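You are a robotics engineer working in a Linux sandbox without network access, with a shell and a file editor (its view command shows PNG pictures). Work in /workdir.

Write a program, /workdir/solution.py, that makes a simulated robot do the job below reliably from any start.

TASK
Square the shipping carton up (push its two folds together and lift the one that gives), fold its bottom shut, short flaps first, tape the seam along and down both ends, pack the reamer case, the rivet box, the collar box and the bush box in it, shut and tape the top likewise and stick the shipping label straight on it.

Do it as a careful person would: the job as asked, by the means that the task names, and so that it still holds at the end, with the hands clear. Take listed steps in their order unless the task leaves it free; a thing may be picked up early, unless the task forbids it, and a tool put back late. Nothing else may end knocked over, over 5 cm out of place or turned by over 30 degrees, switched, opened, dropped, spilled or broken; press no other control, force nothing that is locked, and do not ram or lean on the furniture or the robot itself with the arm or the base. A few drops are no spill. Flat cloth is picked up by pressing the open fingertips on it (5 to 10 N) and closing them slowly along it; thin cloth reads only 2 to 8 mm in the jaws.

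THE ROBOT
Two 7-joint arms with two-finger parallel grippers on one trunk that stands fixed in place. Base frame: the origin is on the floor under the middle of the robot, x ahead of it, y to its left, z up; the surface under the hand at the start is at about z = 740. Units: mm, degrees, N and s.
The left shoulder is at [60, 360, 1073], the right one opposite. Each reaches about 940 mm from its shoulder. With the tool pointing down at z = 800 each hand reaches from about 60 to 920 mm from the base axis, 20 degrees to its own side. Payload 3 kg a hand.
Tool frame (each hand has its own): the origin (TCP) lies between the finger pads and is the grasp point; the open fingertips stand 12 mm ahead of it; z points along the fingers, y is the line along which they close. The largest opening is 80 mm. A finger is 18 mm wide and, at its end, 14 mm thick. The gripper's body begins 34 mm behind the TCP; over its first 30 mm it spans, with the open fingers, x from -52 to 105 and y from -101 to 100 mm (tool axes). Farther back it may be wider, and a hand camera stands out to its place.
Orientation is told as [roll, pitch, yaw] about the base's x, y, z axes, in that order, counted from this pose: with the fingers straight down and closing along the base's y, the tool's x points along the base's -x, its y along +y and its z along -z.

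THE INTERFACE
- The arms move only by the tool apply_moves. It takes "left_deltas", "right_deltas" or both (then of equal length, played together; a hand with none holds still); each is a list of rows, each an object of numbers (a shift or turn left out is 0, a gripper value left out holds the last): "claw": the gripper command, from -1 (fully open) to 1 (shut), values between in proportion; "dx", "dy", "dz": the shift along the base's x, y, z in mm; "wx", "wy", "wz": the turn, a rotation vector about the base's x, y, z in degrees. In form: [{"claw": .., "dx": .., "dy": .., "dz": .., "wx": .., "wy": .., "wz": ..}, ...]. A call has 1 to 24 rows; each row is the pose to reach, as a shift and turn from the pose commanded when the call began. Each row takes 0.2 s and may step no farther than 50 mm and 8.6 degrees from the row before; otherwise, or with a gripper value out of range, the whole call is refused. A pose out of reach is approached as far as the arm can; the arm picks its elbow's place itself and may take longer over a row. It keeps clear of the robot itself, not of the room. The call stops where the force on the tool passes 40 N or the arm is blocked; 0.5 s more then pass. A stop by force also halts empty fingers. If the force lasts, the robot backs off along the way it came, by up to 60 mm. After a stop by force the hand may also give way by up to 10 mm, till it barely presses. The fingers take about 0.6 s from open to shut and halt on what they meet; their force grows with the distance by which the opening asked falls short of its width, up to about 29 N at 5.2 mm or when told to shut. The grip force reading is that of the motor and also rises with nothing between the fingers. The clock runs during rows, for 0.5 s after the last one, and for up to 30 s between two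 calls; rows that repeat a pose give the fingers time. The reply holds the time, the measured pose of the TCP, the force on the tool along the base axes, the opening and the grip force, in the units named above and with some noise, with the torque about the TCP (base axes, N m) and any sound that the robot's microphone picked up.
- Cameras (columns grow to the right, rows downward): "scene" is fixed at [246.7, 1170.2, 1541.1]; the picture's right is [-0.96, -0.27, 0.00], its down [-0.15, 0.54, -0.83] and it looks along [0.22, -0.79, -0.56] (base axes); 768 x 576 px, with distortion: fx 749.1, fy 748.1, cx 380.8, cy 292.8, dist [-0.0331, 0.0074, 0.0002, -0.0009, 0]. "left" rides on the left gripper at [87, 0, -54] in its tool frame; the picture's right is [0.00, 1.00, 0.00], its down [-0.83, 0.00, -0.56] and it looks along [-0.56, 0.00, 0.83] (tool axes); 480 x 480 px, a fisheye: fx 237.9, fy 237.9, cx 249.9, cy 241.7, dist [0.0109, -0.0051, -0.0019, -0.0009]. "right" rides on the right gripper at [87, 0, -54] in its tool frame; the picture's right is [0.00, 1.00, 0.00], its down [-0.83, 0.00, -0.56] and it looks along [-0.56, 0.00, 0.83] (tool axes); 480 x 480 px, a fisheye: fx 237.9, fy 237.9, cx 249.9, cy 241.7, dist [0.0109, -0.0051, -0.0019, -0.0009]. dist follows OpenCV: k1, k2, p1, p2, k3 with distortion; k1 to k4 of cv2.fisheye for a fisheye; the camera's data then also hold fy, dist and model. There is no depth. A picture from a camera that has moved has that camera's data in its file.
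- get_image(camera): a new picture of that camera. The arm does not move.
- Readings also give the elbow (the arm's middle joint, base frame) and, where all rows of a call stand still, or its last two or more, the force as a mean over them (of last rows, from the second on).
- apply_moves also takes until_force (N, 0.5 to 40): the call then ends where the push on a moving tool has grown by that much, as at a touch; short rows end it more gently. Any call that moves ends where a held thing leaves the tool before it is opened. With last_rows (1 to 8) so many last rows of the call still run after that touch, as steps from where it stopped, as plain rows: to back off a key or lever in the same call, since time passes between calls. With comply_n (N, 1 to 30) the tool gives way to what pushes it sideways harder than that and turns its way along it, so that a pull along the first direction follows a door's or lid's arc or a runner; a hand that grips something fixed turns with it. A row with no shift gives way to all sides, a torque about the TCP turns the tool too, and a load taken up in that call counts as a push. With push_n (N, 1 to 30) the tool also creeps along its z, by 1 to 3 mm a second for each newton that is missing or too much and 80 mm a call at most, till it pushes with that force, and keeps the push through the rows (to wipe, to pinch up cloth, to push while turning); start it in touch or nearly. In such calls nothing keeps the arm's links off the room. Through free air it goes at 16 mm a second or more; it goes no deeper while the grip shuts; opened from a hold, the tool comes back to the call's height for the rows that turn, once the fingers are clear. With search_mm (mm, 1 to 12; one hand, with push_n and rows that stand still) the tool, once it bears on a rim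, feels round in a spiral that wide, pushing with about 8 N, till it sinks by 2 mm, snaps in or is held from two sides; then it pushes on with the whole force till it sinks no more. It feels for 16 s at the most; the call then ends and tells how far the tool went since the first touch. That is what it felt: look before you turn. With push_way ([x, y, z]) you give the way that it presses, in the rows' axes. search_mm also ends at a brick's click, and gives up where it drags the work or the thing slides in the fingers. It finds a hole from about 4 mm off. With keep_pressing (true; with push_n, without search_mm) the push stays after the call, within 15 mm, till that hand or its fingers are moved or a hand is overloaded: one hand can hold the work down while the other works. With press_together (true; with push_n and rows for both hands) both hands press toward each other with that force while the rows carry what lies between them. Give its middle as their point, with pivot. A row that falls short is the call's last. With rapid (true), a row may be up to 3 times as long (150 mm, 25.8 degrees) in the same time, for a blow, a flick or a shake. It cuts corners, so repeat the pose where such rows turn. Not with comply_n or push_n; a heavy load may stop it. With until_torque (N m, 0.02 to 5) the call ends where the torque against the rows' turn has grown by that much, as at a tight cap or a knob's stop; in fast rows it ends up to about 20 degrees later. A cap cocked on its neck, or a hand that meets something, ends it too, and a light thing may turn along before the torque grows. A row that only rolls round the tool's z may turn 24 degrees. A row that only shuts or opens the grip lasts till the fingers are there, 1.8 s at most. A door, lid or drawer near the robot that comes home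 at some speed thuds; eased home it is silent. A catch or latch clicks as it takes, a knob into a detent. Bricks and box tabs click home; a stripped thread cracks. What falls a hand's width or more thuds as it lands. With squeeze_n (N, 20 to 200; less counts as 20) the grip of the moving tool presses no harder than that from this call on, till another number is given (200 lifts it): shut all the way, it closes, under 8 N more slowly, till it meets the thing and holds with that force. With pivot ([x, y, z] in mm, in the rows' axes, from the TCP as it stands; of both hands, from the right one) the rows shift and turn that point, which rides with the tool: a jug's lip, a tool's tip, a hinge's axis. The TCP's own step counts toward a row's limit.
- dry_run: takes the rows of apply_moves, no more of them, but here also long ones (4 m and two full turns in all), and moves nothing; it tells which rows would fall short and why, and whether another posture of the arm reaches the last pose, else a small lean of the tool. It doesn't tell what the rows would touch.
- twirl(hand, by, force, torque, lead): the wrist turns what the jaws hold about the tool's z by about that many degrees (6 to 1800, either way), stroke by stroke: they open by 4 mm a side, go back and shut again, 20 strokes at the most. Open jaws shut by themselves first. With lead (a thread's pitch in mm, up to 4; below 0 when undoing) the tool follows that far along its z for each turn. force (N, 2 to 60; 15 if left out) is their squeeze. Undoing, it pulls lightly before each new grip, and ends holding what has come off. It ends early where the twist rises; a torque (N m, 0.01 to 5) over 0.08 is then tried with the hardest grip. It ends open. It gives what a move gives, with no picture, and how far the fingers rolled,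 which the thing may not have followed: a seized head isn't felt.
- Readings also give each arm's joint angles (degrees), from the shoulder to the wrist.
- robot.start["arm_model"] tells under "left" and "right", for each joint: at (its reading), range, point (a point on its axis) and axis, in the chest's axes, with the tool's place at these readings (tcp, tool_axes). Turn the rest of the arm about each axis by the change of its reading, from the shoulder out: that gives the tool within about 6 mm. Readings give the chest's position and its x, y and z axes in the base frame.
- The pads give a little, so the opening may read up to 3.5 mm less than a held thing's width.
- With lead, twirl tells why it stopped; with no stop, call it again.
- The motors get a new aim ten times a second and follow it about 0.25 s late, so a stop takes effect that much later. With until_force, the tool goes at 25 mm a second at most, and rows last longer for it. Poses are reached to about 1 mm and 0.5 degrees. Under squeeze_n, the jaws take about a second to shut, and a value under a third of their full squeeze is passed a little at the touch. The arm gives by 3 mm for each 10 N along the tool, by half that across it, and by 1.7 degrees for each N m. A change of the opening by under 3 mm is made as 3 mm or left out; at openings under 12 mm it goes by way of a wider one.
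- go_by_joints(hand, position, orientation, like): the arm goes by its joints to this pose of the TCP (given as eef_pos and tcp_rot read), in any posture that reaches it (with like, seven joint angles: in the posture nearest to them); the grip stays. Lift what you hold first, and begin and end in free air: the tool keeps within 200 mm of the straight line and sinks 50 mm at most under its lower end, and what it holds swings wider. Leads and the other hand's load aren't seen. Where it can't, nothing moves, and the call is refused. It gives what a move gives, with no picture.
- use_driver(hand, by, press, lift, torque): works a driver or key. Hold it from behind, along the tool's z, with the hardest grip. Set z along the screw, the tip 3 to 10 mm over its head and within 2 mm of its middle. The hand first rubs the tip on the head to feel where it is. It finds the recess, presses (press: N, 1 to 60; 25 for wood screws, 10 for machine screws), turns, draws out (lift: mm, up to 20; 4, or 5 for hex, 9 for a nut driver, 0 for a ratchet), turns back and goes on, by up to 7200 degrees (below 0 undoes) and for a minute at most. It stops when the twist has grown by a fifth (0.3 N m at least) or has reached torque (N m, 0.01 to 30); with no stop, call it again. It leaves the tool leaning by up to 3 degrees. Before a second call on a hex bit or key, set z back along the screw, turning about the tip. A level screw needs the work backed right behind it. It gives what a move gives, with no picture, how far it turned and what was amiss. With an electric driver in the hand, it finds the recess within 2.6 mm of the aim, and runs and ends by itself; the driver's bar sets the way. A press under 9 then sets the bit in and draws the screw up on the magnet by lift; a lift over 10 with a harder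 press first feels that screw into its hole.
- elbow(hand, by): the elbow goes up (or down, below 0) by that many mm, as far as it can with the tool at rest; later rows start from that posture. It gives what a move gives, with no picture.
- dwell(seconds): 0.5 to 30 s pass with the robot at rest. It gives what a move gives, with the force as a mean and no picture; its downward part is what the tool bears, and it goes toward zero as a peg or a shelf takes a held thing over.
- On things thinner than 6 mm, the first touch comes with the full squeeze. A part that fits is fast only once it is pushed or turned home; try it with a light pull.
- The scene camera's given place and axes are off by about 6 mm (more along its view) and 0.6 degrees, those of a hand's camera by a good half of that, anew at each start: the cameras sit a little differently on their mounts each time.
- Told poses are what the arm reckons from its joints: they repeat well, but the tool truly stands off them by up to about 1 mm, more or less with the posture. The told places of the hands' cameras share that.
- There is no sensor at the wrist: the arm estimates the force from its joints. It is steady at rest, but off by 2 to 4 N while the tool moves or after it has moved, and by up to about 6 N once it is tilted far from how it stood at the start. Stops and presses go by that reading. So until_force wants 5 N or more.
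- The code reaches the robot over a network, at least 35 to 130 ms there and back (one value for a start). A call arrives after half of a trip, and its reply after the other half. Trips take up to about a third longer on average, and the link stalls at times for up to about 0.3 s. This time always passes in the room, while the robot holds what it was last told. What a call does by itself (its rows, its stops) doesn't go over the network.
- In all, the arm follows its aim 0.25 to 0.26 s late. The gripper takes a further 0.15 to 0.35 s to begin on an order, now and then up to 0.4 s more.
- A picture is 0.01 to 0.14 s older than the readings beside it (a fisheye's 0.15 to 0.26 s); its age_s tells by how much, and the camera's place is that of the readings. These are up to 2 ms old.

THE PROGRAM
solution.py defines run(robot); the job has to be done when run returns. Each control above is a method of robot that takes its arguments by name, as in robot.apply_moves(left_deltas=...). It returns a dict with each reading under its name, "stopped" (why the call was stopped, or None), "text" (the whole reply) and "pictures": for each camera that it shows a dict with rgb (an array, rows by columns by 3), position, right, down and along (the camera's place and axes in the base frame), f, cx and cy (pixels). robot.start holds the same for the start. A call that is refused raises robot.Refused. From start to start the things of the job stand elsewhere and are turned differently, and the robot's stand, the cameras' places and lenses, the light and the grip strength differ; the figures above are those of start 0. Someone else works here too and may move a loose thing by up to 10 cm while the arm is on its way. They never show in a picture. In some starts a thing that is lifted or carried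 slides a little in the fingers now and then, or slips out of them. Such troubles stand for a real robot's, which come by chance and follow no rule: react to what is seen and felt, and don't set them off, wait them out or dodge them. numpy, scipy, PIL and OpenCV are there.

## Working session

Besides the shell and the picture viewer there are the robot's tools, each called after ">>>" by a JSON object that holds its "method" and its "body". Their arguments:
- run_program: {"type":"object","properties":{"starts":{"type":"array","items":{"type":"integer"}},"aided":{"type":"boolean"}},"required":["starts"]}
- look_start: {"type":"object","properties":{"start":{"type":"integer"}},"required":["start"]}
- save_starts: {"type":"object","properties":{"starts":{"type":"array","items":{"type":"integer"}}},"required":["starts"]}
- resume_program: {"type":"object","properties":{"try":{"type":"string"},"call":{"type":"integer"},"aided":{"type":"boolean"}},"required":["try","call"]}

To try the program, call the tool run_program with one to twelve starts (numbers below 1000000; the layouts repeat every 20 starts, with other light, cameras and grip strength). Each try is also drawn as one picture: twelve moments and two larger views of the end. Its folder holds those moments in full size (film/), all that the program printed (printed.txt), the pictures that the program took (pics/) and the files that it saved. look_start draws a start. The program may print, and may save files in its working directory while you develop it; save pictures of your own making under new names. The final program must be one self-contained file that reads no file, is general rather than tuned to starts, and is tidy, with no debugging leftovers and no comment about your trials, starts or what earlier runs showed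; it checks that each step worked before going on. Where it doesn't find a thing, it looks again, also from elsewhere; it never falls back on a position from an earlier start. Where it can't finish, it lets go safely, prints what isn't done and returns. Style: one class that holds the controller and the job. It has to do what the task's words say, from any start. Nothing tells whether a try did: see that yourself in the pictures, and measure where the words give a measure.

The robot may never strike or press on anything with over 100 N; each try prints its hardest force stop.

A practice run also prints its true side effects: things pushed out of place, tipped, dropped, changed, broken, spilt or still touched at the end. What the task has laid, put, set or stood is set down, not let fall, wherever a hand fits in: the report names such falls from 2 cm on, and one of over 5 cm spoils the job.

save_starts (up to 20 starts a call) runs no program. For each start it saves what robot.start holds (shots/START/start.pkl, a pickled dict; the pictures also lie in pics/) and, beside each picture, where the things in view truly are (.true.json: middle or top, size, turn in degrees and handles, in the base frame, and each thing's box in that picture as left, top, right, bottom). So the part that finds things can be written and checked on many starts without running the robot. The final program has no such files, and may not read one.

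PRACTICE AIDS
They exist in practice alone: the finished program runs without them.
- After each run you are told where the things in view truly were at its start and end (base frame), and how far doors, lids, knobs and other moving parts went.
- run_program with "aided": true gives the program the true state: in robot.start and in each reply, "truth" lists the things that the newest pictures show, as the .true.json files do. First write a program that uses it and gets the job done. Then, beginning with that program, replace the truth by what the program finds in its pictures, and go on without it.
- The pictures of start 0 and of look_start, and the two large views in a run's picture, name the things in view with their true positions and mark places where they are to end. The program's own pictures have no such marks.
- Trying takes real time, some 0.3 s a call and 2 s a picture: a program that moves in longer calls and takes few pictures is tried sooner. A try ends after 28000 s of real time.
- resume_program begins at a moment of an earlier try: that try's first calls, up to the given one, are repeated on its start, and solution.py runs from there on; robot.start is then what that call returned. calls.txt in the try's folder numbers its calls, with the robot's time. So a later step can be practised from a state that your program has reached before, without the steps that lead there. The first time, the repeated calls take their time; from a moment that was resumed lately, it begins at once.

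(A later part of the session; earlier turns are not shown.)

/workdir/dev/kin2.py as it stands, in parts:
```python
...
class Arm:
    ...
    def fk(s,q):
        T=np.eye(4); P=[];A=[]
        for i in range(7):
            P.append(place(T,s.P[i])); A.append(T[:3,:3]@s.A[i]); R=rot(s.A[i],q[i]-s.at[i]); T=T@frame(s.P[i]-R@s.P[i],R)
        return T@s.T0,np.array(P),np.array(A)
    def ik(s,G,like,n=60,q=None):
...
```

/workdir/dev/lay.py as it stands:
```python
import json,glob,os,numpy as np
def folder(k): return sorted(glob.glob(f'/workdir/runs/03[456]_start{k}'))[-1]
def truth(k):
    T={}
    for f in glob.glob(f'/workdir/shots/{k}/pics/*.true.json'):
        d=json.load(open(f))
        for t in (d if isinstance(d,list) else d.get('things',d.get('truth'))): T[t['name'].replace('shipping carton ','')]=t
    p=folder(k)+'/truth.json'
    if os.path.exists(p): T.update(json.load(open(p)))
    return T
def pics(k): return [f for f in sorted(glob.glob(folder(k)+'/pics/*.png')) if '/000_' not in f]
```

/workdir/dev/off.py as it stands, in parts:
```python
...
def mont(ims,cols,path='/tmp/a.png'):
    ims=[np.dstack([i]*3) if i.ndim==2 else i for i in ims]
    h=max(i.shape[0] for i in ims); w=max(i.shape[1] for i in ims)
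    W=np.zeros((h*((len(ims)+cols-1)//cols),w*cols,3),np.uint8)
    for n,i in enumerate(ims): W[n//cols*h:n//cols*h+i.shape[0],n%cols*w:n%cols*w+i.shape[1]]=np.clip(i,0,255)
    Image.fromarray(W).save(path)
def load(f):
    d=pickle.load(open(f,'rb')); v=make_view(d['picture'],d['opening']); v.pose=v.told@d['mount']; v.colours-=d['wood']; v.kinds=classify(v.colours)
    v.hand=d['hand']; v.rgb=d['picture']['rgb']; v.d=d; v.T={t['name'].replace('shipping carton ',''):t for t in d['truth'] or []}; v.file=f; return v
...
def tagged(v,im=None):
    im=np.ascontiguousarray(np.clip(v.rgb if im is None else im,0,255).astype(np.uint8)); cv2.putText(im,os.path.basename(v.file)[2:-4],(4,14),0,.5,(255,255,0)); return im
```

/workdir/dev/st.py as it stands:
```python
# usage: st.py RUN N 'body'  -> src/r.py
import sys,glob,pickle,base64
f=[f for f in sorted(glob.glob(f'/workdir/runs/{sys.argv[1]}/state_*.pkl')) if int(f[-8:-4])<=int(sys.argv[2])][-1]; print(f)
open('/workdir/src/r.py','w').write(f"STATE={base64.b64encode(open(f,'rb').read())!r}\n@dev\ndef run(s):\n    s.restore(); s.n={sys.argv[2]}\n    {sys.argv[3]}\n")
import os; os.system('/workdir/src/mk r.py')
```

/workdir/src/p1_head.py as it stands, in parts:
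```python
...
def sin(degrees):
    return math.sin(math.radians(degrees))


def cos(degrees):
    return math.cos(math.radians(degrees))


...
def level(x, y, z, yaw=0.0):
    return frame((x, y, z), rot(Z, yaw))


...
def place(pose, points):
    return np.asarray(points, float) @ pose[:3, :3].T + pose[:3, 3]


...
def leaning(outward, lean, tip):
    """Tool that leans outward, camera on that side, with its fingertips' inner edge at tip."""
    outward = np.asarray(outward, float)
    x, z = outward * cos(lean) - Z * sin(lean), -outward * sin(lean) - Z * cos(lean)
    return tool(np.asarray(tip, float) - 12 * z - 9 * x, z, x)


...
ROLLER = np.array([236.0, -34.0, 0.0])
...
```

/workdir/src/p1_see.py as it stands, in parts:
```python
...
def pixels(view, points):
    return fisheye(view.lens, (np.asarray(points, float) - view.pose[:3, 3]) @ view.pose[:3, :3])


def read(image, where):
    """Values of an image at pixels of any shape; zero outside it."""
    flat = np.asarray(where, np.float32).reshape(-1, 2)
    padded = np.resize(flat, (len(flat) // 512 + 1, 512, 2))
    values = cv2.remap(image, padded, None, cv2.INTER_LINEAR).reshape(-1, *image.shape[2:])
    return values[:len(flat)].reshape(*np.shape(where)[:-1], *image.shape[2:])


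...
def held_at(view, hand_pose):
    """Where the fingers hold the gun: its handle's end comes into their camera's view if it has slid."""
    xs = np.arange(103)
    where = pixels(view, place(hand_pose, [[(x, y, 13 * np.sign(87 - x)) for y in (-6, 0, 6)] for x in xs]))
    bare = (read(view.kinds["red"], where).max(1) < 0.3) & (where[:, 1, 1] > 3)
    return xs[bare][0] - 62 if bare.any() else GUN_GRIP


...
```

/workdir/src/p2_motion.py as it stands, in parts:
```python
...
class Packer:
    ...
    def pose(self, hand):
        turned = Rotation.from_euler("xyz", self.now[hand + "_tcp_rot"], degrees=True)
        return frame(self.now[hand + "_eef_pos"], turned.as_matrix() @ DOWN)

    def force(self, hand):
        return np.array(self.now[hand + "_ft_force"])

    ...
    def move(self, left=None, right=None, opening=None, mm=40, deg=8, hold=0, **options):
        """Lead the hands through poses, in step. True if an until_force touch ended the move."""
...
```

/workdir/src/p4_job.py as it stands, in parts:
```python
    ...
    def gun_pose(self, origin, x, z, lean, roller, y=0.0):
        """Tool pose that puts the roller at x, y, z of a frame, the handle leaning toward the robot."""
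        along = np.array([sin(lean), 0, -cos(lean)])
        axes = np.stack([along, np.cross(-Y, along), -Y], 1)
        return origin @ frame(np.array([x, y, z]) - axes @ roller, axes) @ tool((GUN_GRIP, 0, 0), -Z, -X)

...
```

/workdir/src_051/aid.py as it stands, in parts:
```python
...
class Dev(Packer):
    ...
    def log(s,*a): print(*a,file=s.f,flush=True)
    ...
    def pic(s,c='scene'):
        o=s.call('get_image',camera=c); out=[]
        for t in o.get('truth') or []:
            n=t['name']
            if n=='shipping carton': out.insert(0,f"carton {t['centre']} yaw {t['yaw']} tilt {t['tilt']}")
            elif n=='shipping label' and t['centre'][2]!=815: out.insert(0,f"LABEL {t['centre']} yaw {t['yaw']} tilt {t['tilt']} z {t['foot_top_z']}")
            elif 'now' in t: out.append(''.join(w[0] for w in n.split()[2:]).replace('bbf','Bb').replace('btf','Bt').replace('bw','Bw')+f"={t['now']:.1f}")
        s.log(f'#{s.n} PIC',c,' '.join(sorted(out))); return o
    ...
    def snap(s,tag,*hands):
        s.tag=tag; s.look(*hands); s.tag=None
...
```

```bash
cd /workdir; for r in 035_start1; do grep -E "run_tape|TAPE|STEP tape|MISHAP|SURVEY" runs/$r/log.txt | sed 's/M\[[^]]*\]//g; s/  */ /g; s/\[ /[/g; s/stops so far.*//' | cut -c1-150 | head -22; done; grep -E "^#1(17|18|19|20|21|22) " runs/052_start21/log.txt | sed 's/M\[[^]]*\]//g; s/  */ /g; s/\[ /[/g; s/stops so far.*//' | cut -c1-170; grep -B1 -A3 "CARTON" runs/052_start21/log.txt | grep CARTON | sed -n 4,8p | cut -c1-250; ls runs/052_start21/film
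```

```text
#117 t=262.0 grasp_gun R [476 -253 769] [0 0 8] F[0 0 1] o50 Q[1 22 10 148 -17 11 19] 
#118 t=264.2 grasp_gun R [475 -252 769] [0 0 8] F[0 0 0] o22 Q[2 22 9 148 -17 11 20] 
#119 t=268.6 tape R [485 4 954] [90 80 1] F[0 -1 -4] o22 Q[-25 28 48 134 100 64 11] 
#120 t=269.7 feel_roller R [486 4 946] [89 80 0] F[1 -1 -4] o22 Q[-24 30 48 134 99 63 10] 
#121 t=272.2 feel_roller R [486 5 939] [89 80 0] F[0 0 0] o22 Q[-24 31 47 134 99 63 9] stopped in row 10 (right hand): the force on the tool changed by as much as was ask
#122 t=273.3 feel_roller L [434 161 934] [0 -31 -50] F[-3 -2 6] o60 Q[65 -12 -29 160 72 2 -86] R [486 4 939] [90 80 0] F[0 0 0] o22 Q[-24 31 47 134 99 63 9] 
    CARTON [488.7 163. ] yaw 0.7 moved 1 flaps [-50 -50   2   2] shear 0 fit 0.46; err [0.7 2. ] Bb=-49 fbf=-50 lbf=0 ltf=0 lw=89 rbf=0 rtf=0
    CARTON [481.8 164.1] yaw 0.7 moved 7 flaps [52 50 88 86] shear 2 fit 0.48; err [0.8 1.6] Bb=51 fbf=52 lbf=89 ltf=0 lw=88 rbf=89 rtf=0
    CARTON [568.9 196.6] yaw 34.2 moved 93 flaps [52 92 84 86] shear 2 fit 0.44; [568.1 195.7] yaw 34.5 moved 92 flaps [52 52 88 86] shear 1 fit 0.48; err [1.1 1.2] Bb=52 fbf=51 ftf=5 lbf=87 ltf=1 lw=90 rbf=87 rtf=-1
    CARTON [568.4 195.9] yaw 34.1 moved 92 flaps [52 54 84 86] shear 1 fit 0.48; err [1.4 1.4] Bb=52 fbf=51 ftf=5 lbf=87 ltf=1 lw=90 rbf=87
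    CARTON [567.8 195.9] yaw 34.2 moved 1 flaps [50 54 86 86] shear 1 fit 0.52; [567.4 195.9] yaw 34.4 moved 1 flaps [50 52 90 86] shear 1 fit 0.49; err [0.4 1.4] Bb=52 Bt=1 fbf=51 ftf=5 lbf=87 ltf=1 lw=90 rbf=87 rtf=-1
00_0s.png
01_31s.png
02_70s.png
03_98s.png
04_142s.png
05_209s.png
06_262s.png
07_359s.png
08_441s.png
09_546s.png
10_712s.png
11_725s.png
```

```bash
cd /workdir; ls runs/052_start21/ runs/053_start21 | grep -v "^v_\|^state_" | tr '\n' ' '; cat dev/off.py; ls runs/053_start21/v_1[0-9][0-9]* | xargs -n1 basename | tr '\n' ' '
```

```text
runs/052_start21/: calls.txt film film.png log.txt pics printed.txt solution.py  runs/053_start21: calls.txt film film.png log.txt pics printed.txt solution.py import sys,glob,json,pickle,time,os,numpy as np
sys.path.insert(0,'/workdir/dev')
import lay
from PIL import Image
np.set_printoptions(precision=2,suppress=True,linewidth=200)
src=''.join(open(f).read() for f in sorted(glob.glob('/workdir/src/p[1-4]*.py')))
exec(compile(src,'sol','exec'))
def picture(path):
    c=json.load(open(path.replace('.png','.json'))); c['rgb']=np.array(Image.open(path).convert('RGB')); return c
def survey_views(k,mount=None):
    out=[]; wood={}
    for i,f in enumerate(lay.pics(k)):
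        h='left' if 'left' in f else 'right'; p=picture(f)
        v=make_view(p,0 if i<2 else 80); v.hand=h; v.rgb=p['rgb']; out.append(v)
        if h not in wood: wood[h]=wood_colour(v)
        v.colours-=wood[h]; v.kinds=classify(v.colours)
        if mount: v.pose=v.told@mount[h]
    return out
def mont(ims,cols,path='/tmp/a.png'):
    ims=[np.dstack([i]*3) if i.ndim==2 else i for i in ims]
    h=max(i.shape[0] for i in ims); w=max(i.shape[1] for i in ims)
    W=np.zeros((h*((len(ims)+cols-1)//cols),w*cols,3),np.uint8)
    for n,i in enumerate(ims): W[n//cols*h:n//cols*h+i.shape[0],n%cols*w:n%cols*w+i.shape[1]]=np.clip(i,0,255)
    Image.fromarray(W).save(path)
def load(f):
    d=pickle.load(open(f,'rb')); v=make_view(d['picture'],d['opening']); v.pose=v.told@d['mount']; v.colours-=d['wood']; v.kinds=classify(v.colours)
    v.hand=d['hand']; v.rgb=d['picture']['rgb']; v.d=d; v.T={t['name'].replace('shipping carton ',''):t for t in d['truth'] or []}; v.file=f; return v
def loads(run,pat): return [load(f) for f in sorted(glob.glob(f'/workdir/runs/{run}/v_*_{pat}_*.pkl'))]
def tagged(v,im=None):
    im=np.ascontiguousarray(np.clip(v.rgb if im is None else im,0,255).astype(np.uint8)); cv2.putText(im,os.path.basename(v.file)[2:-4],(4,14),0,.5,(255,255,0)); return im
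v_109_find_carton_left.pkl v_110_find_carton_right.pkl v_114_hover_gun_right.pkl v_126_mishap_left.pkl v_127_mishap_right.pkl v_130_gun_grip_right.pkl v_145_find_carton_left.pkl v_146_find_carton_right.pkl v_148_find_carton_left.pkl v_149_find_carton_right.pkl v_151_find_carton_left.pkl v_152_find_carton_right.pkl v_155_hover_gun_right.pkl v_157_find_carton_left.pkl v_158_find_carton_right.pkl v_161_hover_gun_right.pkl v_173_gun_grip_right.pkl v_192_gun_grip_right.pkl v_195_mishap_left.pkl v_196_mishap_right.pkl v_199_gun_grip_right.pkl 
```

```bash
cd /workdir/dev; cat > q1.py <<'E'
from off import *
R='/workdir/runs/053_start21/'
sc=[np.array(Image.open(f).convert('RGB'))[40:520,150:630] for f in sorted(glob.glob(R+'pics/*_scene.png'))[1:3]]
ims=sc+[tagged(load(R+f)) for f in('v_126_mishap_left.pkl','v_173_gun_grip_right.pkl','v_192_gun_grip_right.pkl','v_196_mishap_right.pkl')]
mont(ims,3)
E
python3 q1.py
```

```text
(no output)
```

View /tmp/a.png

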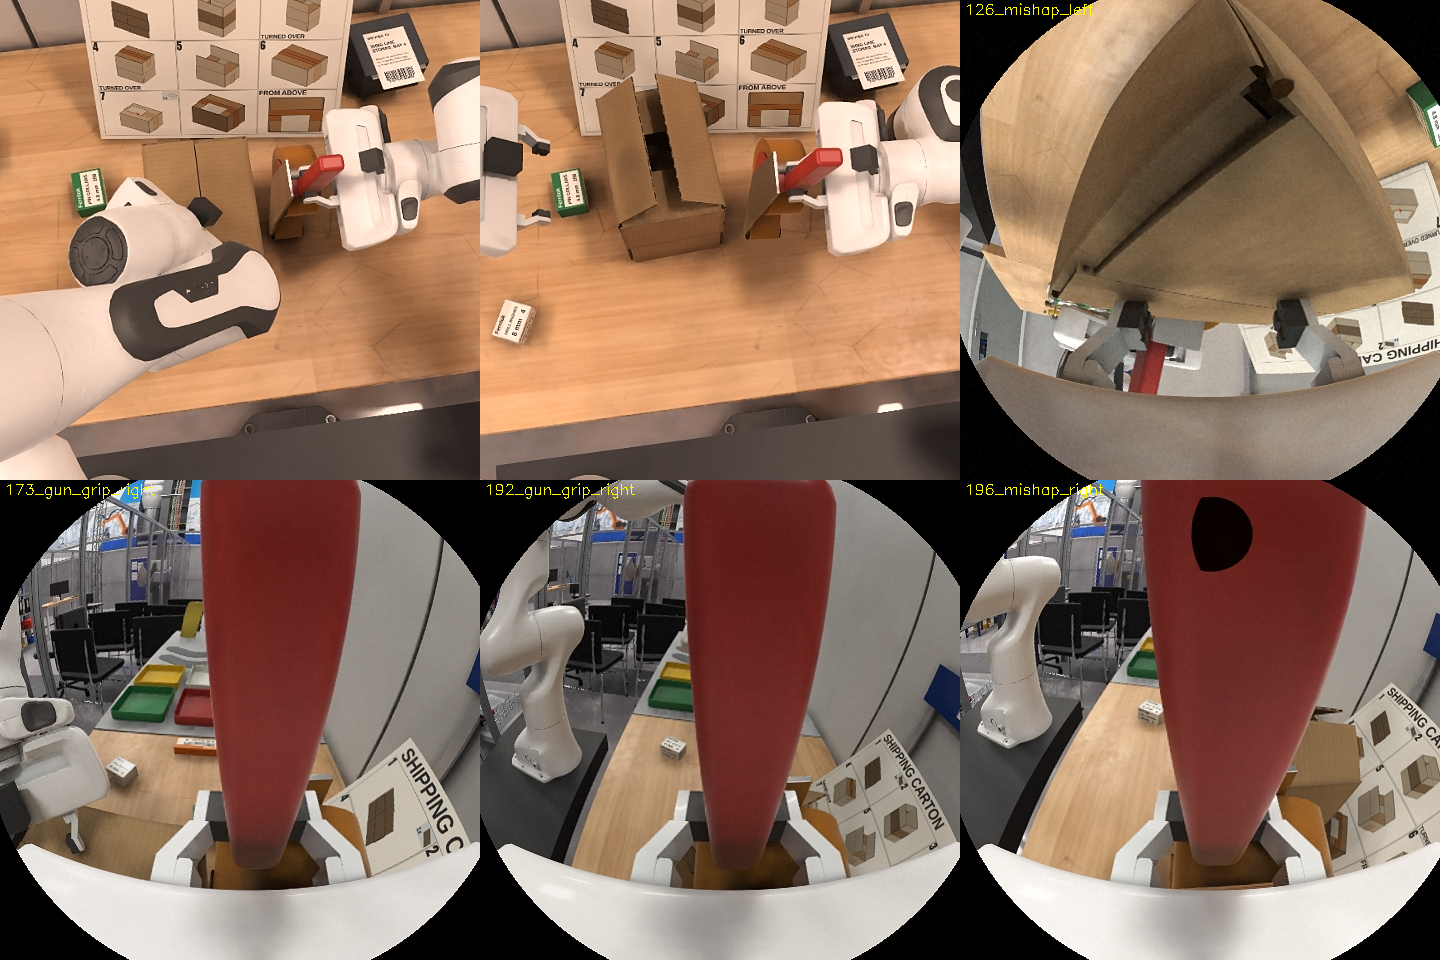

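```bash
cd /workdir/dev; grep SURVEY ../runs/053_start21/log.txt; cat > e1.txt <<'E'
s.carton=level(474,168.4,s.carton[2,3],-3); carton=s.carton; roller=ROLLER
    gun=lambda x,z,lean,y=0.0: s.gun_pose(carton,x,z,lean,roller,y)
    both=lambda h: carton@leaning(-X,28,(-55,0,h))
    def G():
        s.pic('scene'); t=s.T.get('red tape gun'); s.log('   GUN',t and {k:t[k] for k in t if k not in('box','name','size')}, 'LF',s.force('left'))
    G(); s.move(left=[both(170),both(110)],opening=60); s.move(left=both(62),mm=10); G()
    for h in (56,52,49,46): s.move(left=both(h),mm=3,hold=1)
    G(); s.move(right=[gun(30,40-s.foot,10,-160),gun(136,6,6,-130)],hold=1); G(); s.move(right=gun(132,6,6),hold=1); G()
    s.move(right=gun(103,6,6),mm=4,hold=2); G(); s.snap('x','left'); s.move(right=gun(103,46,6),mm=4); G()
E
python3 st.py 053_start21 168 "$(cat e1.txt)"
```

```text
    SURVEY spot [490.  161.2] edges 212.0 616.0 leaflet [679.4 116.8]
/workdir/runs/053_start21/state_0124.pkl
```

>>> {"method": "resume_program", "body": {"try": "053_start21", "call": 168, "aided": true}}

```text
start 21: the program ran to its end; ended at 367 s after 18 calls; force stops 1, the hardest at 43 N; side effects: stores carton back bottom is still touched; stores carton front bottom is still touched; tape gun is still touched; picture: runs/054_start21/film.png
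truly, at the start (base frame, mm): shipping carton middle [405.0, 57.0, 742.0], turned -107.0 degrees; reamer case middle [430.0, 303.0, 752.0], turned 146.0 degrees; shipping carton inside top [362.0, 70.0, 818.0], turned -107.0 degrees; rivet box middle [280.0, 281.0, 758.0], turned -52.0 degrees; collar box middle [592.0, 346.0, 758.0], turned 5.0 degrees; bush box middle [379.0, 450.0, 757.0], turned -23.0 degrees; shipping label middle [756.0, -206.0, 815.0], turned -83.0 degrees; shipping carton back wall middle [361.0, -87.0, 751.0], turned to 178.0 degrees (shut 90.0, open 0.0); shipping carton back top flap middle [446.0, -113.0, 751.0], turned to 0.0 degrees (shut 90.0, open 0.0); shipping carton back bottom flap middle [276.0, -61.0, 751.0], turned to 0.0 degrees (shut 90.0, open 0.0); shipping carton front top flap middle [490.0, 31.0, 742.0], turned to 0.0 degrees (shut 90.0, open 0.0); shipping carton left wall middle [413.0, 85.0, 748.0], turned to 2.0 degrees (shut 90.0, open 0.0); shipping carton left top flap middle [495.0, 61.0, 748.0], turned to 0.0 degrees (shut 90.0, open 0.0); shipping carton front bottom flap middle [320.0, 82.0, 742.0], turned to 0.0 degrees (shut 90.0, open 0.0); shipping carton left bottom flap middle [332.0, 110.0, 748.0], turned to 0.0 degrees (shut 90.0, open 0.0); red tape gun middle [515.0, -232.0, 769.0], turned 7.0 degrees
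truly, at the end (base frame, mm): shipping carton middle [481.0, 242.0, 866.0], turned 177.0 degrees; reamer case middle [548.0, 561.0, 752.0], turned -180.0 degrees; shipping carton inside top [477.0, 166.0, 911.0], turned 177.0 degrees; rivet box middle [698.0, 546.0, 758.0], turned 0.0 degrees; collar box middle [592.0, 346.0, 758.0], turned 5.0 degrees; bush box middle [379.0, 450.0, 757.0], turned -23.0 degrees; shipping label middle [756.0, -206.0, 815.0], turned -83.0 degrees; shipping carton right bottom flap middle [405.0, 168.0, 913.0], turned to 90.0 degrees (shut 90.0, open 0.0); shipping carton back bottom flap middle [469.0, 127.0, 917.0], turned to 90.3 degrees (shut 90.0, open 0.0); shipping carton front bottom flap middle [479.0, 204.0, 917.0], turned to 90.3 degrees (shut 90.0, open 0.0); red tape gun middle [618.0, 163.0, 1058.0], turned 18.0 degrees; shipping carton right wall middle [367.0, 171.0, 866.0], turned to 87.7 degrees (shut 90.0, open 0.0); shipping carton back wall middle [467.0, 89.0, 866.0], turned to 92.3 degrees (shut 90.0, open 0.0); shipping carton left bottom flap middle [542.0, 164.0, 913.0], turned to 90.0 degrees (shut 90.0, open 0.0); shipping carton right top flap middle [367.0, 171.0, 781.0], turned to 0.0 degrees (shut 90.0, open 0.0); shipping carton left wall middle [580.0, 160.0, 866.0], turned to 87.7 degrees (shut 90.0, open 0.0)
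truly, parts that move: shipping carton back wall turns from 90 (shut) to 0 (open) degrees: 178 at the start, 45 to 178 on the way, 92.3 at the end; shipping carton back top flap turns from 90 (shut) to 0 (open) degrees: 0 at the start, -0.2 to 1.8 on the way, 0.6 at the end; shipping carton back bottom flap turns from 90 (shut) to 0 (open) degrees: 0 at the start, -89.8 to 90.3 on the way, 90.3 at the end; shipping carton front top flap turns from 90 (shut) to 0 (open) degrees: 0 at the start, 0 to 2.8 on the way, 1.7 at the end; shipping carton left wall turns from 90 (shut) to 0 (open) degrees: 2 at the start, 2 to 135 on the way, 87.7 at the end; shipping carton left top flap turns from 90 (shut) to 0 (open) degrees: 0 at the start, 0 to 0.3 on the way, 0.2 at the end; shipping carton front bottom flap turns from 90 (shut) to 0 (open) degrees: 0 at the start, -90.7 to 90.3 on the way, 90.3 at the end; shipping carton left bottom flap turns from 90 (shut) to 0 (open) degrees: 0 at the start, 0 to 101.1 on the way, 90 at the end
```

```bash
cd /workdir; ./lg 054 260 | sed 's/stops so far.*//' | grep -v " PIC"; cd dev; cat > q1.py <<'E'
from off import *
R='/workdir/runs/054_start21/'
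fs=sorted(glob.glob(R+'pics/*_scene.png'))
sc=[cv2.resize(np.array(Image.open(f).convert('RGB'))[60:340,240:520],None,fx=1.7,fy=1.7) for f in fs[-4:]]
mont(sc,2)
E
python3 q1.py
```

```text
 GUN {'centre': [492.0, 11.0, 901.0], 'yaw': 25.0, 'tilt': 95, 'foot_top_z': [737.0, 1065.0], 'handles': [[459.0, 5.0, 990.0]]} LF [-0.2 -0.7 -0.9]
#170 t=352.4 run L [422 171 991] [0 -28 -3] F[-1 -4 0] o60 
#171 t=353.9 run L [422 171 945] [0 -28 -3] F[1 -4 7] o60 
 GUN {'centre': [492.0, 11.0, 901.0], 'yaw': 25.0, 'tilt': 95, 'foot_top_z': [737.0, 1065.0], 'handles': [[459.0, 4.0, 990.0]]} LF [0.7 -4.3 6.7]
#173 t=355.1 run L [422 170 940] [0 -28 -3] F[0 -4 7] o59 
#174 t=356.3 run L [422 171 936] [0 -28 -3] F[1 -3 9] o59 
#175 t=357.2 run L [422 170 934] [0 -28 -3] F[-1 -2 13] o59 
#176 t=358.2 run L [422 170 933] [0 -28 -3] F[-3 -2 21] o59 
 GUN {'centre': [492.0, 11.0, 901.0], 'yaw': 24.0, 'tilt': 95, 'foot_top_z': [737.0, 1065.0], 'handles': [[458.0, 4.0, 990.0]]} LF [-3.2 -1.6 20.9]
#178 t=360.0 run R [617 31 1058] [87 84 -6] F[0 0 -5] o22 
 GUN {'centre': [639.0, 34.0, 1017.0], 'yaw': 35.0, 'tilt': 95, 'foot_top_z': [856.0, 1178.0], 'handles': [[612.0, 27.0, 1108.0]]} LF [-4.3 -2.3 20.9]
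#180 t=361.6 run R [620 161 1058] [87 84 -6] F[0 -1 -4] o22 
 GUN {'centre': [642.0, 163.0, 1017.0], 'yaw': 35.0, 'tilt': 95, 'foot_top_z': [856.0, 1178.0], 'handles': [[614.0, 157.0, 1108.0]]} LF [-4.1 -2.7 20.3]
#182 t=364.2 run R [593 161 1058] [88 83 -5] F[5 -1 -5] o23 
 GUN {'centre': [618.0, 163.0, 1018.0], 'yaw': 19.0, 'tilt': 94, 'foot_top_z': [854.0, 1183.0], 'handles': [[583.0, 158.0, 1107.0]]} LF [-4. -2.1 20.6]
#185 t=367.0 run R [593 161 1098] [87 83 -6] F[4 -2 -6] o23 
 GUN {'centre': [618.0, 163.0, 1058.0], 'yaw': 18.0, 'tilt': 94, 'foot_top_z': [894.0, 1223.0], 'handles': [[583.0, 158.0, 1147.0]]} LF [-4.3 -2.2 20.6]
```

View /tmp/a.png

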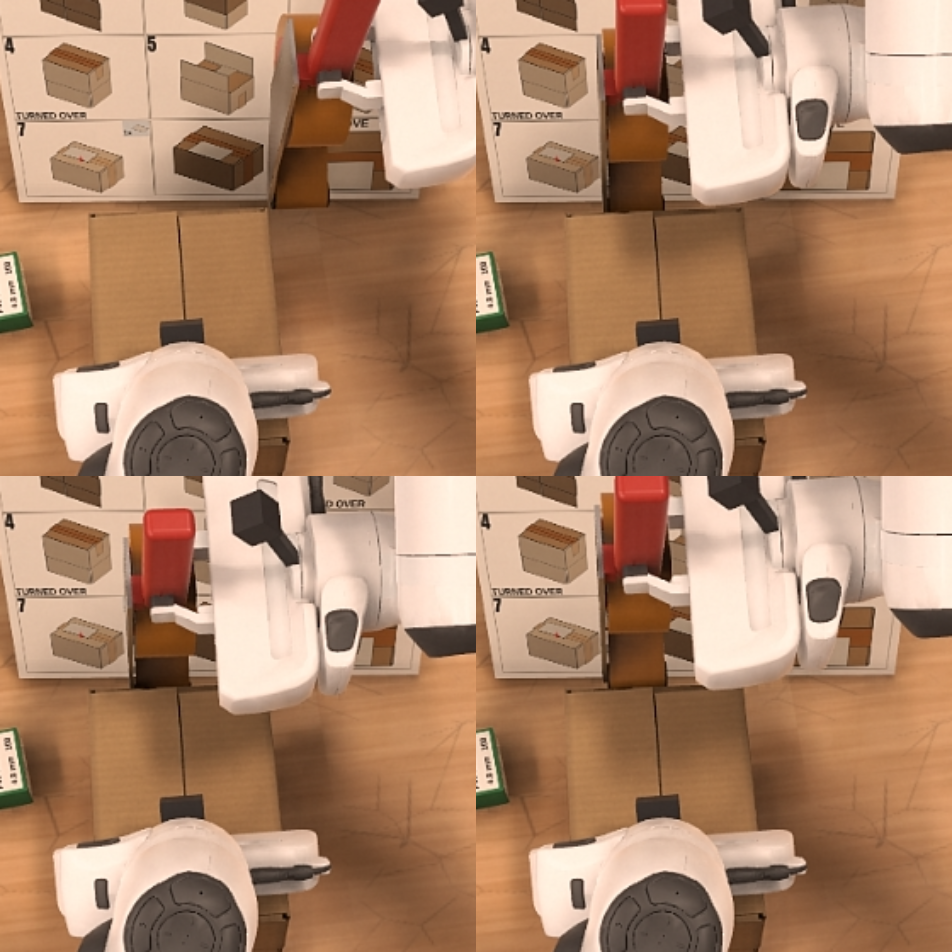

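```bash
cd /workdir/dev; cat > q2.py <<'E'
from off import *
rows=[]
for f in sorted(glob.glob('/workdir/runs/*/v_*_gun_grip_right.pkl')):
    v=load(f); t=v.T.get('red tape gun'); T=v.d['tool']
    if not t: print(f,'none'); continue
    inv=np.linalg.inv(T); h=place(inv,t['handles'][0]); c=place(inv,t['centre'])
    red=v.kinds['red']>0.5
    w=[red[r,150:400].sum() for r in (20,60,100,150,200,250,300)]
    print(f[14:25],f[-24:-20],'tilt',t['tilt'],'handle',h.round(0),'centre',c.round(0),'piv %.1f'%np.degrees(np.arctan2(c[2]-h[2],h[0]-c[0])),w,held_at(v,T))
E
python3 q2.py
```

```text
052_start21 v_12 tilt 95 handle [51.  0. -4.] centre [-42.  17.   5.] piv 5.3 [np.int64(163), np.int64(159), np.int64(157), np.int64(141), np.int64(126), np.int64(108), np.int64(84)] 53
052_start21 v_14 tilt 92 handle [51.  0. -1.] centre [-43.  17.   3.] piv 2.2 [np.int64(140), np.int64(143), np.int64(139), np.int64(126), np.int64(114), np.int64(99), np.int64(80)] 53
052_start21 v_24 tilt 95 handle [51.  0. -4.] centre [-42.  17.   4.] piv 5.2 [np.int64(158), np.int64(157), np.int64(150), np.int64(140), np.int64(125), np.int64(106), np.int64(84)] 53
052_start21 v_25 tilt 94 handle [50. -0. -3.] centre [-43.  17.   3.] piv 4.0 [np.int64(149), np.int64(149), np.int64(143), np.int64(133), np.int64(120), np.int64(104), np.int64(82)] 53
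052_start21 v_32 tilt 95 handle [51.  1. -4.] centre [-42.  18.   4.] piv 5.2 [np.int64(159), np.int64(155), np.int64(153), np.int64(139), np.int64(125), np.int64(106), np.int64(84)] 53
052_start21 v_34 tilt 93 handle [51. -0. -2.] centre [-42.  17.   3.] piv 2.8 [np.int64(140), np.int64(139), np.int64(139), np.int64(126), np.int64(114), np.int64(99), np.int64(80)] 53
052_start23 v_13 tilt 91 handle [50.  0. -0.] centre [-43.  17.  -0.] piv 0.2 [np.int64(127), np.int64(127), np.int64(123), np.int64(115), np.int64(106), np.int64(92), np.int64(76)] 53
052_start23 v_15 tilt 90 handle [50.  0. -0.] centre [-43.  17.  -1.] piv -0.5 [np.int64(125), np.int64(126), np.int64(123), np.int64(118), np.int64(105), np.int64(92), np.int64(76)] 53
052_start23 v_21 tilt 90 handle [51. -0.  0.] centre [-42.  17.   1.] piv 0.2 [np.int64(124), np.int64(129), np.int64(122), np.int64(116), np.int64(104), np.int64(91), np.int64(75)] 53
052_start23 v_22 tilt 89 handle [49.  1.  1.] centre [-44.  17.  -1.] piv -1.3 [np.int64(111), np.int64(117), np.int64(117), np.int64(112), np.int64(100), np.int64(87), np.int64(73)] 53
052_start23 v_27 tilt 90 handle [50.  0.  0.] centre [-43.  17.   0.] piv -0.1 [np.int64(124), np.int64(127), np.int64(128), np.int64(116), np.int64(103), np.int64(92), np.int64(75)] 53
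052_start23 v_29 tilt 89 handle [48. -0.  0.] centre [-45.  16.  -1.] piv -0.8 [np.int64(111), np.int64(125), np.int64(119), np.int64(113), np.int64(102), np.int64(89), np.int64(74)] 53
052_start23 v_34 tilt 90 handle [51.  0.  0.] centre [-42.  17.   1.] piv 0.3 [np.int64(124), np.int64(128), np.int64(127), np.int64(116), np.int64(102), np.int64(90), np.int64(75)] 53
052_start23 v_36 tilt 89 handle [49.  0.  1.] centre [-45.  17.  -0.] piv -0.8 [np.int64(110), np.int64(119), np.int64(116), np.int64(110), np.int64(99), np.int64(87), np.int64(73)] 53
052_start34 v_14 tilt 90 handle [52. -1.  1.] centre [-42.  16.   1.] piv -0.1 [np.int64(144), np.int64(144), np.int64(142), np.int64(132), np.int64(122), np.int64(133), np.int64(88)] 53
052_start34 v_16 tilt 90 handle [51.  0.  1.] centre [-42.  17.   1.] piv 0.1 [np.int64(144), np.int64(144), np.int64(142), np.int64(138), np.int64(120), np.int64(105), np.int64(88)] 53
052_start34 v_21 tilt 90 handle [52. -1.  0.] centre [-42.  17.   1.] piv 0.5 [np.int64(143), np.int64(146), np.int64(141), np.int64(136), np.int64(120), np.int64(128), np.int64(88)] 53
052_start34 v_23 tilt 90 handle [51.  0.  1.] centre [-43.  17.   1.] piv -0.0 [np.int64(143), np.int64(144), np.int64(140), np.int64(138), np.int64(120), np.int64(105), np.int64(87)] 53
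052_start34 v_32 tilt 90 handle [53. -0.  1.] centre [-40.  17.   1.] piv -0.2 [np.int64(145), np.int64(148), np.int64(142), np.int64(138), np.int64(123), np.int64(132), np.int64(89)] 53
052_start34 v_34 tilt 90 handle [52. -0.  1.] centre [-41.  16.   1.] piv -0.2 [np.int64(145), np.int64(145), np.int64(143), np.int64(136), np.int64(121), np.int64(107), np.int64(89)] 53
052_start35 v_13 tilt 90 handle [50. -0.  1.] centre [-43.  17.   0.] piv -0.4 [np.int64(126), np.int64(125), np.int64(122), np.int64(115), np.int64(104), np.int64(95), np.int64(75)] 53
052_start35 v_15 tilt 90 handle [49.  0.  1.] centre [-44.  17.   1.] piv -0.4 [np.int64(125), np.int64(126), np.int64(123), np.int64(117), np.int64(105), np.int64(91), np.int64(74)] 53
052_start35 v_20 tilt 90 handle [50. -1.  2.] centre [-43.  16.   1.] piv -0.2 [np.int64(124), np.int64(124), np.int64(121), np.int64(118), np.int64(104), np.int64(91), np.int64(75)] 53
052_start35 v_22 tilt 90 handle [48. -0.  1.] centre [-46.  17.   2.] piv 0.0 [np.int64(119), np.int64(126), np.int64(121), np.int64(114), np.int64(104), np.int64(91), np.int64(74)] 53
052_start35 v_28 tilt 90 handle [51. -1.  0.] centre [-43.  17.   1.] piv 0.4 [np.int64(125), np.int64(127), np.int64(127), np.int64(118), np.int64(105), np.int64(93), np.int64(76)] 53
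052_start35 v_30 tilt 90 handle [49. -0.  0.] centre [-45.  17.   0.] piv -0.1 [np.int64(128), np.int64(127), np.int64(124), np.int64(120), np.int64(108), np.int64(93), np.int64(76)] 53
052_start35 v_36 tilt 90 handle [51. -1.  0.] centre [-42.  17.   1.] piv 0.5 [np.int64(127), np.int64(128), np.int64(123), np.int64(115), np.int64(104), np.int64(95), np.int64(76)] 53
052_start35 v_38 tilt 90 handle [51. -0.  1.] centre [-43.  17.   1.] piv -0.2 [np.int64(125), np.int64(125), np.int64(122), np.int64(115), np.int64(105), np.int64(90), np.int64(75)] 53
053_start21 v_13 tilt 95 handle [50.  0. -5.] centre [-43.  18.   4.] piv 5.9 [np.int64(164), np.int64(161), np.int64(155), np.int64(145), np.int64(128), np.int64(109), np.int64(86)] 53
053_start21 v_17 tilt 95 handle [50.  0. -4.] centre [-43.  17.   4.] piv 5.1 [np.int64(159), np.int64(159), np.int64(152), np.int64(140), np.int64(125), np.int64(107), np.int64(84)] 53
053_start21 v_19 tilt 94 handle [49. -0. -3.] centre [-44.  17.   4.] piv 3.9 [np.int64(151), np.int64(154), np.int64(145), np.int64(136), np.int64(121), np.int64(103), np.int64(82)] 53
053_start21 v_19 tilt 100 handle [ 55.  -0. -11.] centre [-37.  17.   6.] piv 10.4 [np.int64(216), np.int64(216), np.int64(211), np.int64(188), np.int64(163), np.int64(136), np.int64(100)] 53
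053_start23 v_13 tilt 90 handle [50.  0. -0.] centre [-43.  17.  -0.] piv 0.2 [np.int64(126), np.int64(127), np.int64(124), np.int64(115), np.int64(105), np.int64(92), np.int64(76)] 53
053_start23 v_15 tilt 90 handle [50.  0.  0.] centre [-44.  16.   1.] piv 0.4 [np.int64(127), np.int64(127), np.int64(126), np.int64(119), np.int64(106), np.int64(93), np.int64(77)] 53
053_start23 v_20 tilt 91 handle [50.  0. -0.] centre [-43.  17.   0.] piv 0.5 [np.int64(126), np.int64(128), np.int64(123), np.int64(116), np.int64(105), np.int64(92), np.int64(75)] 53
053_start23 v_21 tilt 90 handle [50.  0.  0.] centre [-43.  17.   0.] piv -0.1 [np.int64(123), np.int64(125), np.int64(121), np.int64(118), np.int64(104), np.int64(91), np.int64(75)] 53
053_start23 v_37 tilt 90 handle [52. -0. -1.] centre [-43.  17.   0.] piv 0.4 [np.int64(126), np.int64(127), np.int64(123), np.int64(115), np.int64(135), np.int64(91), np.int64(75)] 53
053_start23 v_39 tilt 91 handle [50.  0. -1.] centre [-43.  17.   1.] piv 0.7 [np.int64(128), np.int64(127), np.int64(126), np.int64(119), np.int64(105), np.int64(92), np.int64(75)] 53
053_start23 v_44 tilt 90 handle [51. -1. -1.] centre [-42.  16.  -0.] piv 0.2 [np.int64(124), np.int64(130), np.int64(130), np.int64(114), np.int64(117), np.int64(91), np.int64(75)] 53
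053_start23 v_46 tilt 90 handle [51.  0.  0.] centre [-43.  17.   0.] piv 0.2 [np.int64(126), np.int64(127), np.int64(125), np.int64(117), np.int64(105), np.int64(91), np.int64(75)] 53
053_start34 v_15 tilt 90 handle [53.  0.  1.] centre [-41.  17.   1.] piv -0.2 [np.int64(144), np.int64(147), np.int64(142), np.int64(139), np.int64(122), np.int64(129), np.int64(89)] 53
053_start34 v_17 tilt 90 handle [52. -0.  1.] centre [-42.  17.   0.] piv -0.3 [np.int64(142), np.int64(144), np.int64(141), np.int64(139), np.int64(121), np.int64(106), np.int64(88)] 53
053_start34 v_36 tilt 90 handle [51. -0. -0.] centre [-42.  17.  -0.] piv 0.2 [np.int64(148), np.int64(148), np.int64(143), np.int64(135), np.int64(139), np.int64(107), np.int64(90)] 53
053_start34 v_38 tilt 90 handle [51. -1. -0.] centre [-43.  17.   0.] piv 0.3 [np.int64(147), np.int64(148), np.int64(150), np.int64(139), np.int64(123), np.int64(107), np.int64(89)] 53
053_start35 v_14 tilt 90 handle [51. -1.  1.] centre [-42.  16.   0.] piv -0.5 [np.int64(125), np.int64(126), np.int64(121), np.int64(114), np.int64(104), np.int64(93), np.int64(75)] 53
053_start35 v_16 tilt 90 handle [51. -1.  2.] centre [-43.  17.   1.] piv -0.2 [np.int64(123), np.int64(124), np.int64(121), np.int64(114), np.int64(103), np.int64(90), np.int64(75)] 53
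053_start35 v_29 tilt 90 handle [51.  0.  1.] centre [-42.  17.   1.] piv 0.1 [np.int64(128), np.int64(128), np.int64(124), np.int64(115), np.int64(143), np.int64(91), np.int64(75)] 53
053_start35 v_31 tilt 90 handle [50. -0.  0.] centre [-43.  17.   1.] piv 0.6 [np.int64(126), np.int64(127), np.int64(133), np.int64(115), np.int64(105), np.int64(92), np.int64(75)] 53
```

```bash
cd /workdir/dev; cat kin2.py; cat ed.py
```

```text
from d4 import *
Rot=Rotation
class Arm:
    def __init__(s,h):
        st=pickle.load(open('/workdir/shots/16/start.pkl','rb')); m=st['arm_model'][h]
        s.at=np.array(m['at']); s.rng=np.array(m['range']); s.P=np.array(m['point'])+[0,0,1073]; s.A=np.array(m['axis']); s.A/=np.linalg.norm(s.A,axis=1)[:,None]
        s.T0=frame(np.array(m['tcp'])+[0,0,1073],Rot.from_matrix(np.array(m['tool_axes']).T).as_matrix())
    def fk(s,q):
        T=np.eye(4); P=[];A=[]
        for i in range(7):
            P.append(place(T,s.P[i])); A.append(T[:3,:3]@s.A[i]); R=rot(s.A[i],q[i]-s.at[i]); T=T@frame(s.P[i]-R@s.P[i],R)
        return T@s.T0,np.array(P),np.array(A)
    def ik(s,G,like,n=60,q=None):
        like=np.array(like,float); q=like.copy() if q is None else q
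        for it in range(n):
            T,P,A=s.fk(q); d,w=gap(T,G); e=np.r_[d/300,np.radians(w)]
            J=np.vstack([np.cross(A,T[:3,3]-P).T/300,A.T]); Ji=J.T@np.linalg.inv(J@J.T+1e-4*np.eye(6))
            dq=Ji@e+(np.eye(7)-Ji@J)@np.radians(like-q)*.3*(it<n-8)
            dq*=min(1,.2/(np.abs(dq).max()+1e-9)); q=np.clip(q+np.degrees(dq),s.rng[:,0],s.rng[:,1])
        T,P,A=s.fk(q); d,w=gap(T,G)
        return q,np.linalg.norm(d)+np.linalg.norm(w),P
import os
os.chdir('/workdir/src')
def sub(f,a,b):
    s=open(f).read(); assert s.count(a)==1,(f,a,s.count(a)); open(f,'w').write(s.replace(a,b))
def cut(f,a,b,new):
    s=open(f).read(); i=s.index(a); j=s.index(b,i) if b else len(s); open(f,'w').write(s[:i]+new+s[j:])
H,S,M,V,P,A='p1_head.py','p1_see.py','p2_motion.py','p3_vision.py','p4_job.py','aid.py'
```

```bash
cd /workdir/dev; cat > q3.py <<'E'
from kin2 import *
a=Arm('right')
def ikswivel(G,q0):
    out=[]
    for sgn in(1,-1):
        q=np.array(q0,float)
        for k in range(60):
            T,P,A=a.fk(q); J=np.vstack([np.cross(A,T[:3,3]-P).T/300,A.T]); n=np.linalg.svd(J)[2][-1]
            if k==0: n*=sgn*np.sign(n[2])
            else: n*=np.sign(n@prev)
            prev=n; q2,e,P=a.ik(G,q+n*8,10,q+n*8)
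            if e>1: break
            q=q2
            if k%4==3: out.append((sgn*k,q.round().astype(int),P[3].round().astype(int)))
    for o in sorted(out,key=lambda o:o[0]): print('   ',*o)
for q in ([27,-16,26,168,140,73,-48],[23,6,25,164,138,81,-74],[-10,3,82,148,163,60,-65],[10,29,58,146,156,65,-95],[-25,28,86,140,145,44,-35],[-38,34,106,136,150,30,-32],[-48,98,110,132,105,-20,-17],[-79,-16,151,149,164,76,-68]):
    T,P,A=a.fk(q); print(q,T[:3,3].round(),'elbow',P[3].round())
for q in([10,29,58,146,156,65,-95],[-38,34,106,136,150,30,-32]):
    print(q); ikswivel(a.fk(q)[0],q)
E
python3 q3.py
```

```text
[27, -16, 26, 168, 140, 73, -48] [ 241.   42. 1009.] elbow [  30. -335. 1397.]
[23, 6, 25, 164, 138, 81, -74] [246.  45. 932.] elbow [ 145. -286. 1379.]
[-10, 3, 82, 148, 163, 60, -65] [ 193.  186. 1021.] elbow [ 102. -284. 1388.]
[10, 29, 58, 146, 156, 65, -95] [178. 187. 935.] elbow [ 236. -258. 1328.]
[-25, 28, 86, 140, 145, 44, -35] [ 282.  176. 1037.] elbow [ 234. -350. 1349.]
[-38, 34, 106, 136, 150, 30, -32] [ 268.  182. 1131.] elbow [ 233. -395. 1348.]
[-48, 98, 110, 132, 105, -20, -17] [ 451.   10. 1113.] elbow [ 330. -544. 1057.]
[-79, -16, 151, 149, 164, 76, -68] [192. 177. 931.] elbow [  69. -199. 1357.]
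[10, 29, 58, 146, 156, 65, -95]
    -7 [ 53  15  19 147 163  72 -79] [ 133 -218 1358]
    -3 [ 31  19  40 147 160  70 -85] [ 173 -232 1351]
    3 [  -4   47   68  144  152   57 -111] [ 318 -302 1264]
    7 [ -12   69   73  142  149   46 -130] [ 374 -348 1163]
    11 [ -18   90   74  139  151   36 -150] [ 385 -382 1050]
    15 [ -20   99   73  138  154   32 -161] [ 377 -393 1000]
    19 [ -20   99   73  138  154   32 -161] [ 377 -393 1000]
    23 [ -20   99   73  138  154   32 -161] [ 377 -393 1000]
    27 [ -20   99   73  138  154   32 -161] [ 377 -393 1000]
    31 [ -20   99   73  138  154   32 -161] [ 377 -393 1000]
    35 [ -20   99   73  138  154   32 -161] [ 377 -393 1000]
    39 [ -20   99   73  138  154   32 -161] [ 377 -393 1000]
    43 [ -20   99   73  138  154   32 -161] [ 377 -393 1000]
    47 [ -20   99   73  138  154   32 -161] [ 377 -393 1000]
    51 [ -20   99   73  138  154   32 -161] [ 377 -393 1000]
    55 [ -20   99   73  138  154   32 -161] [ 377 -393 1000]
    59 [ -20   99   73  138  154   32 -161] [ 377 -393 1000]
[-38, 34, 106, 136, 150, 30, -32]
    -3 [-31  51 101 133 158  23 -55] [ 303 -412 1285]
    3 [-53  19 119 138 147  38 -15] [ 157 -369 1385]
    7 [-74  12 139 140 146  43  -7] [ 114 -352 1395]
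    11 [-97  10 161 140 146  45  -3] [  89 -341 1398]
    15 [-100   10  164  140  146   45   -2] [  86 -340 1398]
    19 [-100   10  164  140  146   45   -2] [  86 -340 1398]
    23 [-100   10  164  140  146   45   -2] [  86 -340 1398]
    27 [-100   10  164  140  146   45   -2] [  86 -340 1398]
    31 [-100   10  164  140  146   45   -2] [  86 -340 1398]
    35 [-100   10  164  140  146   45   -2] [  86 -340 1398]
    39 [-100   10  164  140  146   45   -2] [  86 -340 1398]
    43 [-100   10  164  140  146   45   -2] [  86 -340 1398]
    47 [-100   10  164  140  146   45   -2] [  86 -340 1398]
    51 [-100   10  164  140  146   45   -2] [  86 -340 1398]
    55 [-100   10  164  140  146   45   -2] [  86 -340 1398]
    59 [-100   10  164  140  146   45   -2] [  86 -340 1398]
```

```bash
cd /workdir/dev; cat > q2.py <<'E'
from off import *
def droop(view, hand_pose):
    camera, across = place(np.linalg.inv(hand_pose), view.pose[:3, 3]), np.linspace(-0.5, 0.5, 401)
    rays = np.array([(-sin(slant), 0, cos(slant)) for slant in range(-10, 42, 2)])
    where = pixels(view, place(hand_pose, camera + rays[:, None] + across[:, None] * Y))
    red = read(view.kinds["red"], where) > 0.5
    width = (np.cumprod(red[:, 200:], 1).sum(1) + np.cumprod(red[:, 199::-1], 1).sum(1)) / 400
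    x, _, z = (rays[width > 0.2] * 22 / width[width > 0.2, None]).T
    return -math.degrees(theilslopes(z, x)[0]),len(x),np.median(z)
from scipy.stats import theilslopes
out={}
for f in sorted(glob.glob('/workdir/runs/*/v_*_gun_grip_right.pkl')):
    v=load(f); t=v.T.get('red tape gun'); T=v.d['tool']
    inv=np.linalg.inv(T); h=place(inv,t['handles'][0]); c=place(inv,t['centre'])
    d,n,z=droop(v,T)
    out.setdefault(f[14:25],[]).append('%.1f/%.1f(%d)'%(np.degrees(np.arctan2(c[2]-h[2],h[0]-c[0])),d,n))
for k in out: print(k,*out[k])
E
python3 q2.py; grep -o '"right_grip_force[^,]*' ../runs/053_start21/calls.txt | head -3; sed -n 116,119p ../runs/053_start21/calls.txt | cut -c1-300
```

```text
052_start21 5.3/5.8(26) 2.2/3.2(26) 5.2/5.4(26) 4.0/4.5(26) 5.2/5.4(26) 2.8/3.1(26)
052_start23 0.2/0.2(26) -0.5/1.3(26) 0.2/0.0(26) -1.3/0.0(26) -0.1/0.5(26) -0.8/0.5(26) 0.3/1.3(26) -0.8/0.5(26)
052_start34 -0.1/-1.8(26) 0.1/1.0(26) 0.5/-1.0(26) -0.0/1.4(26) -0.2/-2.1(26) -0.2/1.1(26)
052_start35 -0.4/-0.9(26) -0.4/0.8(26) -0.2/-0.2(26) 0.0/1.1(26) 0.4/-0.6(26) -0.1/1.4(26) 0.5/-0.0(26) -0.2/0.9(26)
053_start21 5.9/6.8(26) 5.1/6.0(26) 3.9/5.0(26) 10.4/0.9(26)
053_start23 0.2/0.4(26) 0.4/1.4(26) 0.5/0.2(26) -0.1/0.9(26) 0.4/1.9(26) 0.7/2.2(26) 0.2/1.4(26) 0.2/2.3(26)
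053_start34 -0.2/-3.3(26) -0.3/0.5(26) 0.2/1.2(26) 0.3/1.6(26)
053_start35 -0.5/-0.6(26) -0.2/0.4(26) 0.1/1.6(26) 0.6/1.3(26)
116 258.5 s apply_moves
117 260.4 s apply_moves
118 264.8 s apply_moves
119 266.0 s apply_moves
```

```bash
cd /workdir/dev; cat > q2.py <<'E'
from off import *
def nearness(view, hand_pose):
    camera, across = place(np.linalg.inv(hand_pose), view.pose[:3, 3]), np.linspace(-0.8, 0.8, 641)
    rays = np.array([(x, 0, 1) for x in np.linspace(-0.25, 0.25, 21)])
    red = read(view.kinds["red"], pixels(view, place(hand_pose, camera + rays[:, None] + across[:, None] * Y))) > 0.9
    width = (np.cumprod(red[:, 320:], 1).sum(1) + np.cumprod(red[:, 319::-1], 1).sum(1)) / 400
    return camera[2]+22/np.median(width), 22/np.median(red.sum(1)/400)
out={}
for f in sorted(glob.glob('/workdir/runs/*/v_*_gun_grip_right.pkl')):
    v=load(f); t=v.T.get('red tape gun'); T=v.d['tool']
    inv=np.linalg.inv(T); h=place(inv,t['handles'][0]); c=place(inv,t['centre'])
    z,d=nearness(v,T)
    out.setdefault(f[14:25],[]).append('%.1f/%.1f/%.1f'%(np.degrees(np.arctan2(c[2]-h[2],h[0]-c[0])),-np.degrees((z+12)/87),-np.degrees((d-42)/87)))
for k in out: print(k,*out[k])
E
python3 q2.py; python3 - <<'E'
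import pickle,glob
for f in sorted(glob.glob('/workdir/shots/*/start.pkl'))[:3]:
    s=pickle.load(open(f,'rb')); print([k for k in s if 'grip' in k])
E
```

```text
052_start21 5.3/4.6/4.6 2.2/1.2/1.2 5.2/4.1/4.1 4.0/2.7/2.8 5.2/4.3/4.1 2.8/1.3/1.1
052_start23 0.2/-0.7/-1.8 -0.5/-0.8/-1.8 0.2/-1.5/-2.4 -1.3/-2.5/-4.0 -0.1/-1.0/-2.1 -0.8/-1.6/-3.0 0.3/-1.1/-2.4 -0.8/-2.4/-3.7
052_start34 -0.1/-0.1/2.0 0.1/-0.2/2.1 0.5/-0.1/2.0 -0.0/-0.5/1.9 -0.2/-0.5/2.2 -0.2/-0.2/2.4
052_start35 -0.4/-0.4/-2.2 -0.4/-0.3/-2.1 -0.2/-0.6/-2.2 0.0/-0.5/-2.5 0.4/0.2/-1.9 -0.1/0.5/-1.3 0.5/-0.3/-2.2 -0.2/-0.3/-2.1
053_start21 5.9/5.3/4.8 5.1/4.6/4.2 3.9/3.0/3.1 10.4/10.7/11.0
053_start23 0.2/-0.9/-1.9 0.4/-1.1/-1.5 0.5/-1.0/-2.1 -0.1/-1.2/-2.2 0.4/-1.0/-1.9 0.7/-0.6/-1.5 0.2/-1.0/-2.1 0.2/-0.7/-1.8
053_start34 -0.2/-0.6/2.1 -0.3/-0.7/2.0 0.2/-0.6/2.6 0.3/-0.2/2.7
053_start35 -0.5/-1.5/-2.4 -0.2/-1.7/-2.4 0.1/-1.2/-1.9 0.6/-1.1/-1.9
['left_grip_force', 'right_grip_force']
['left_grip_force', 'right_grip_force']
['left_grip_force', 'right_grip_force']
```

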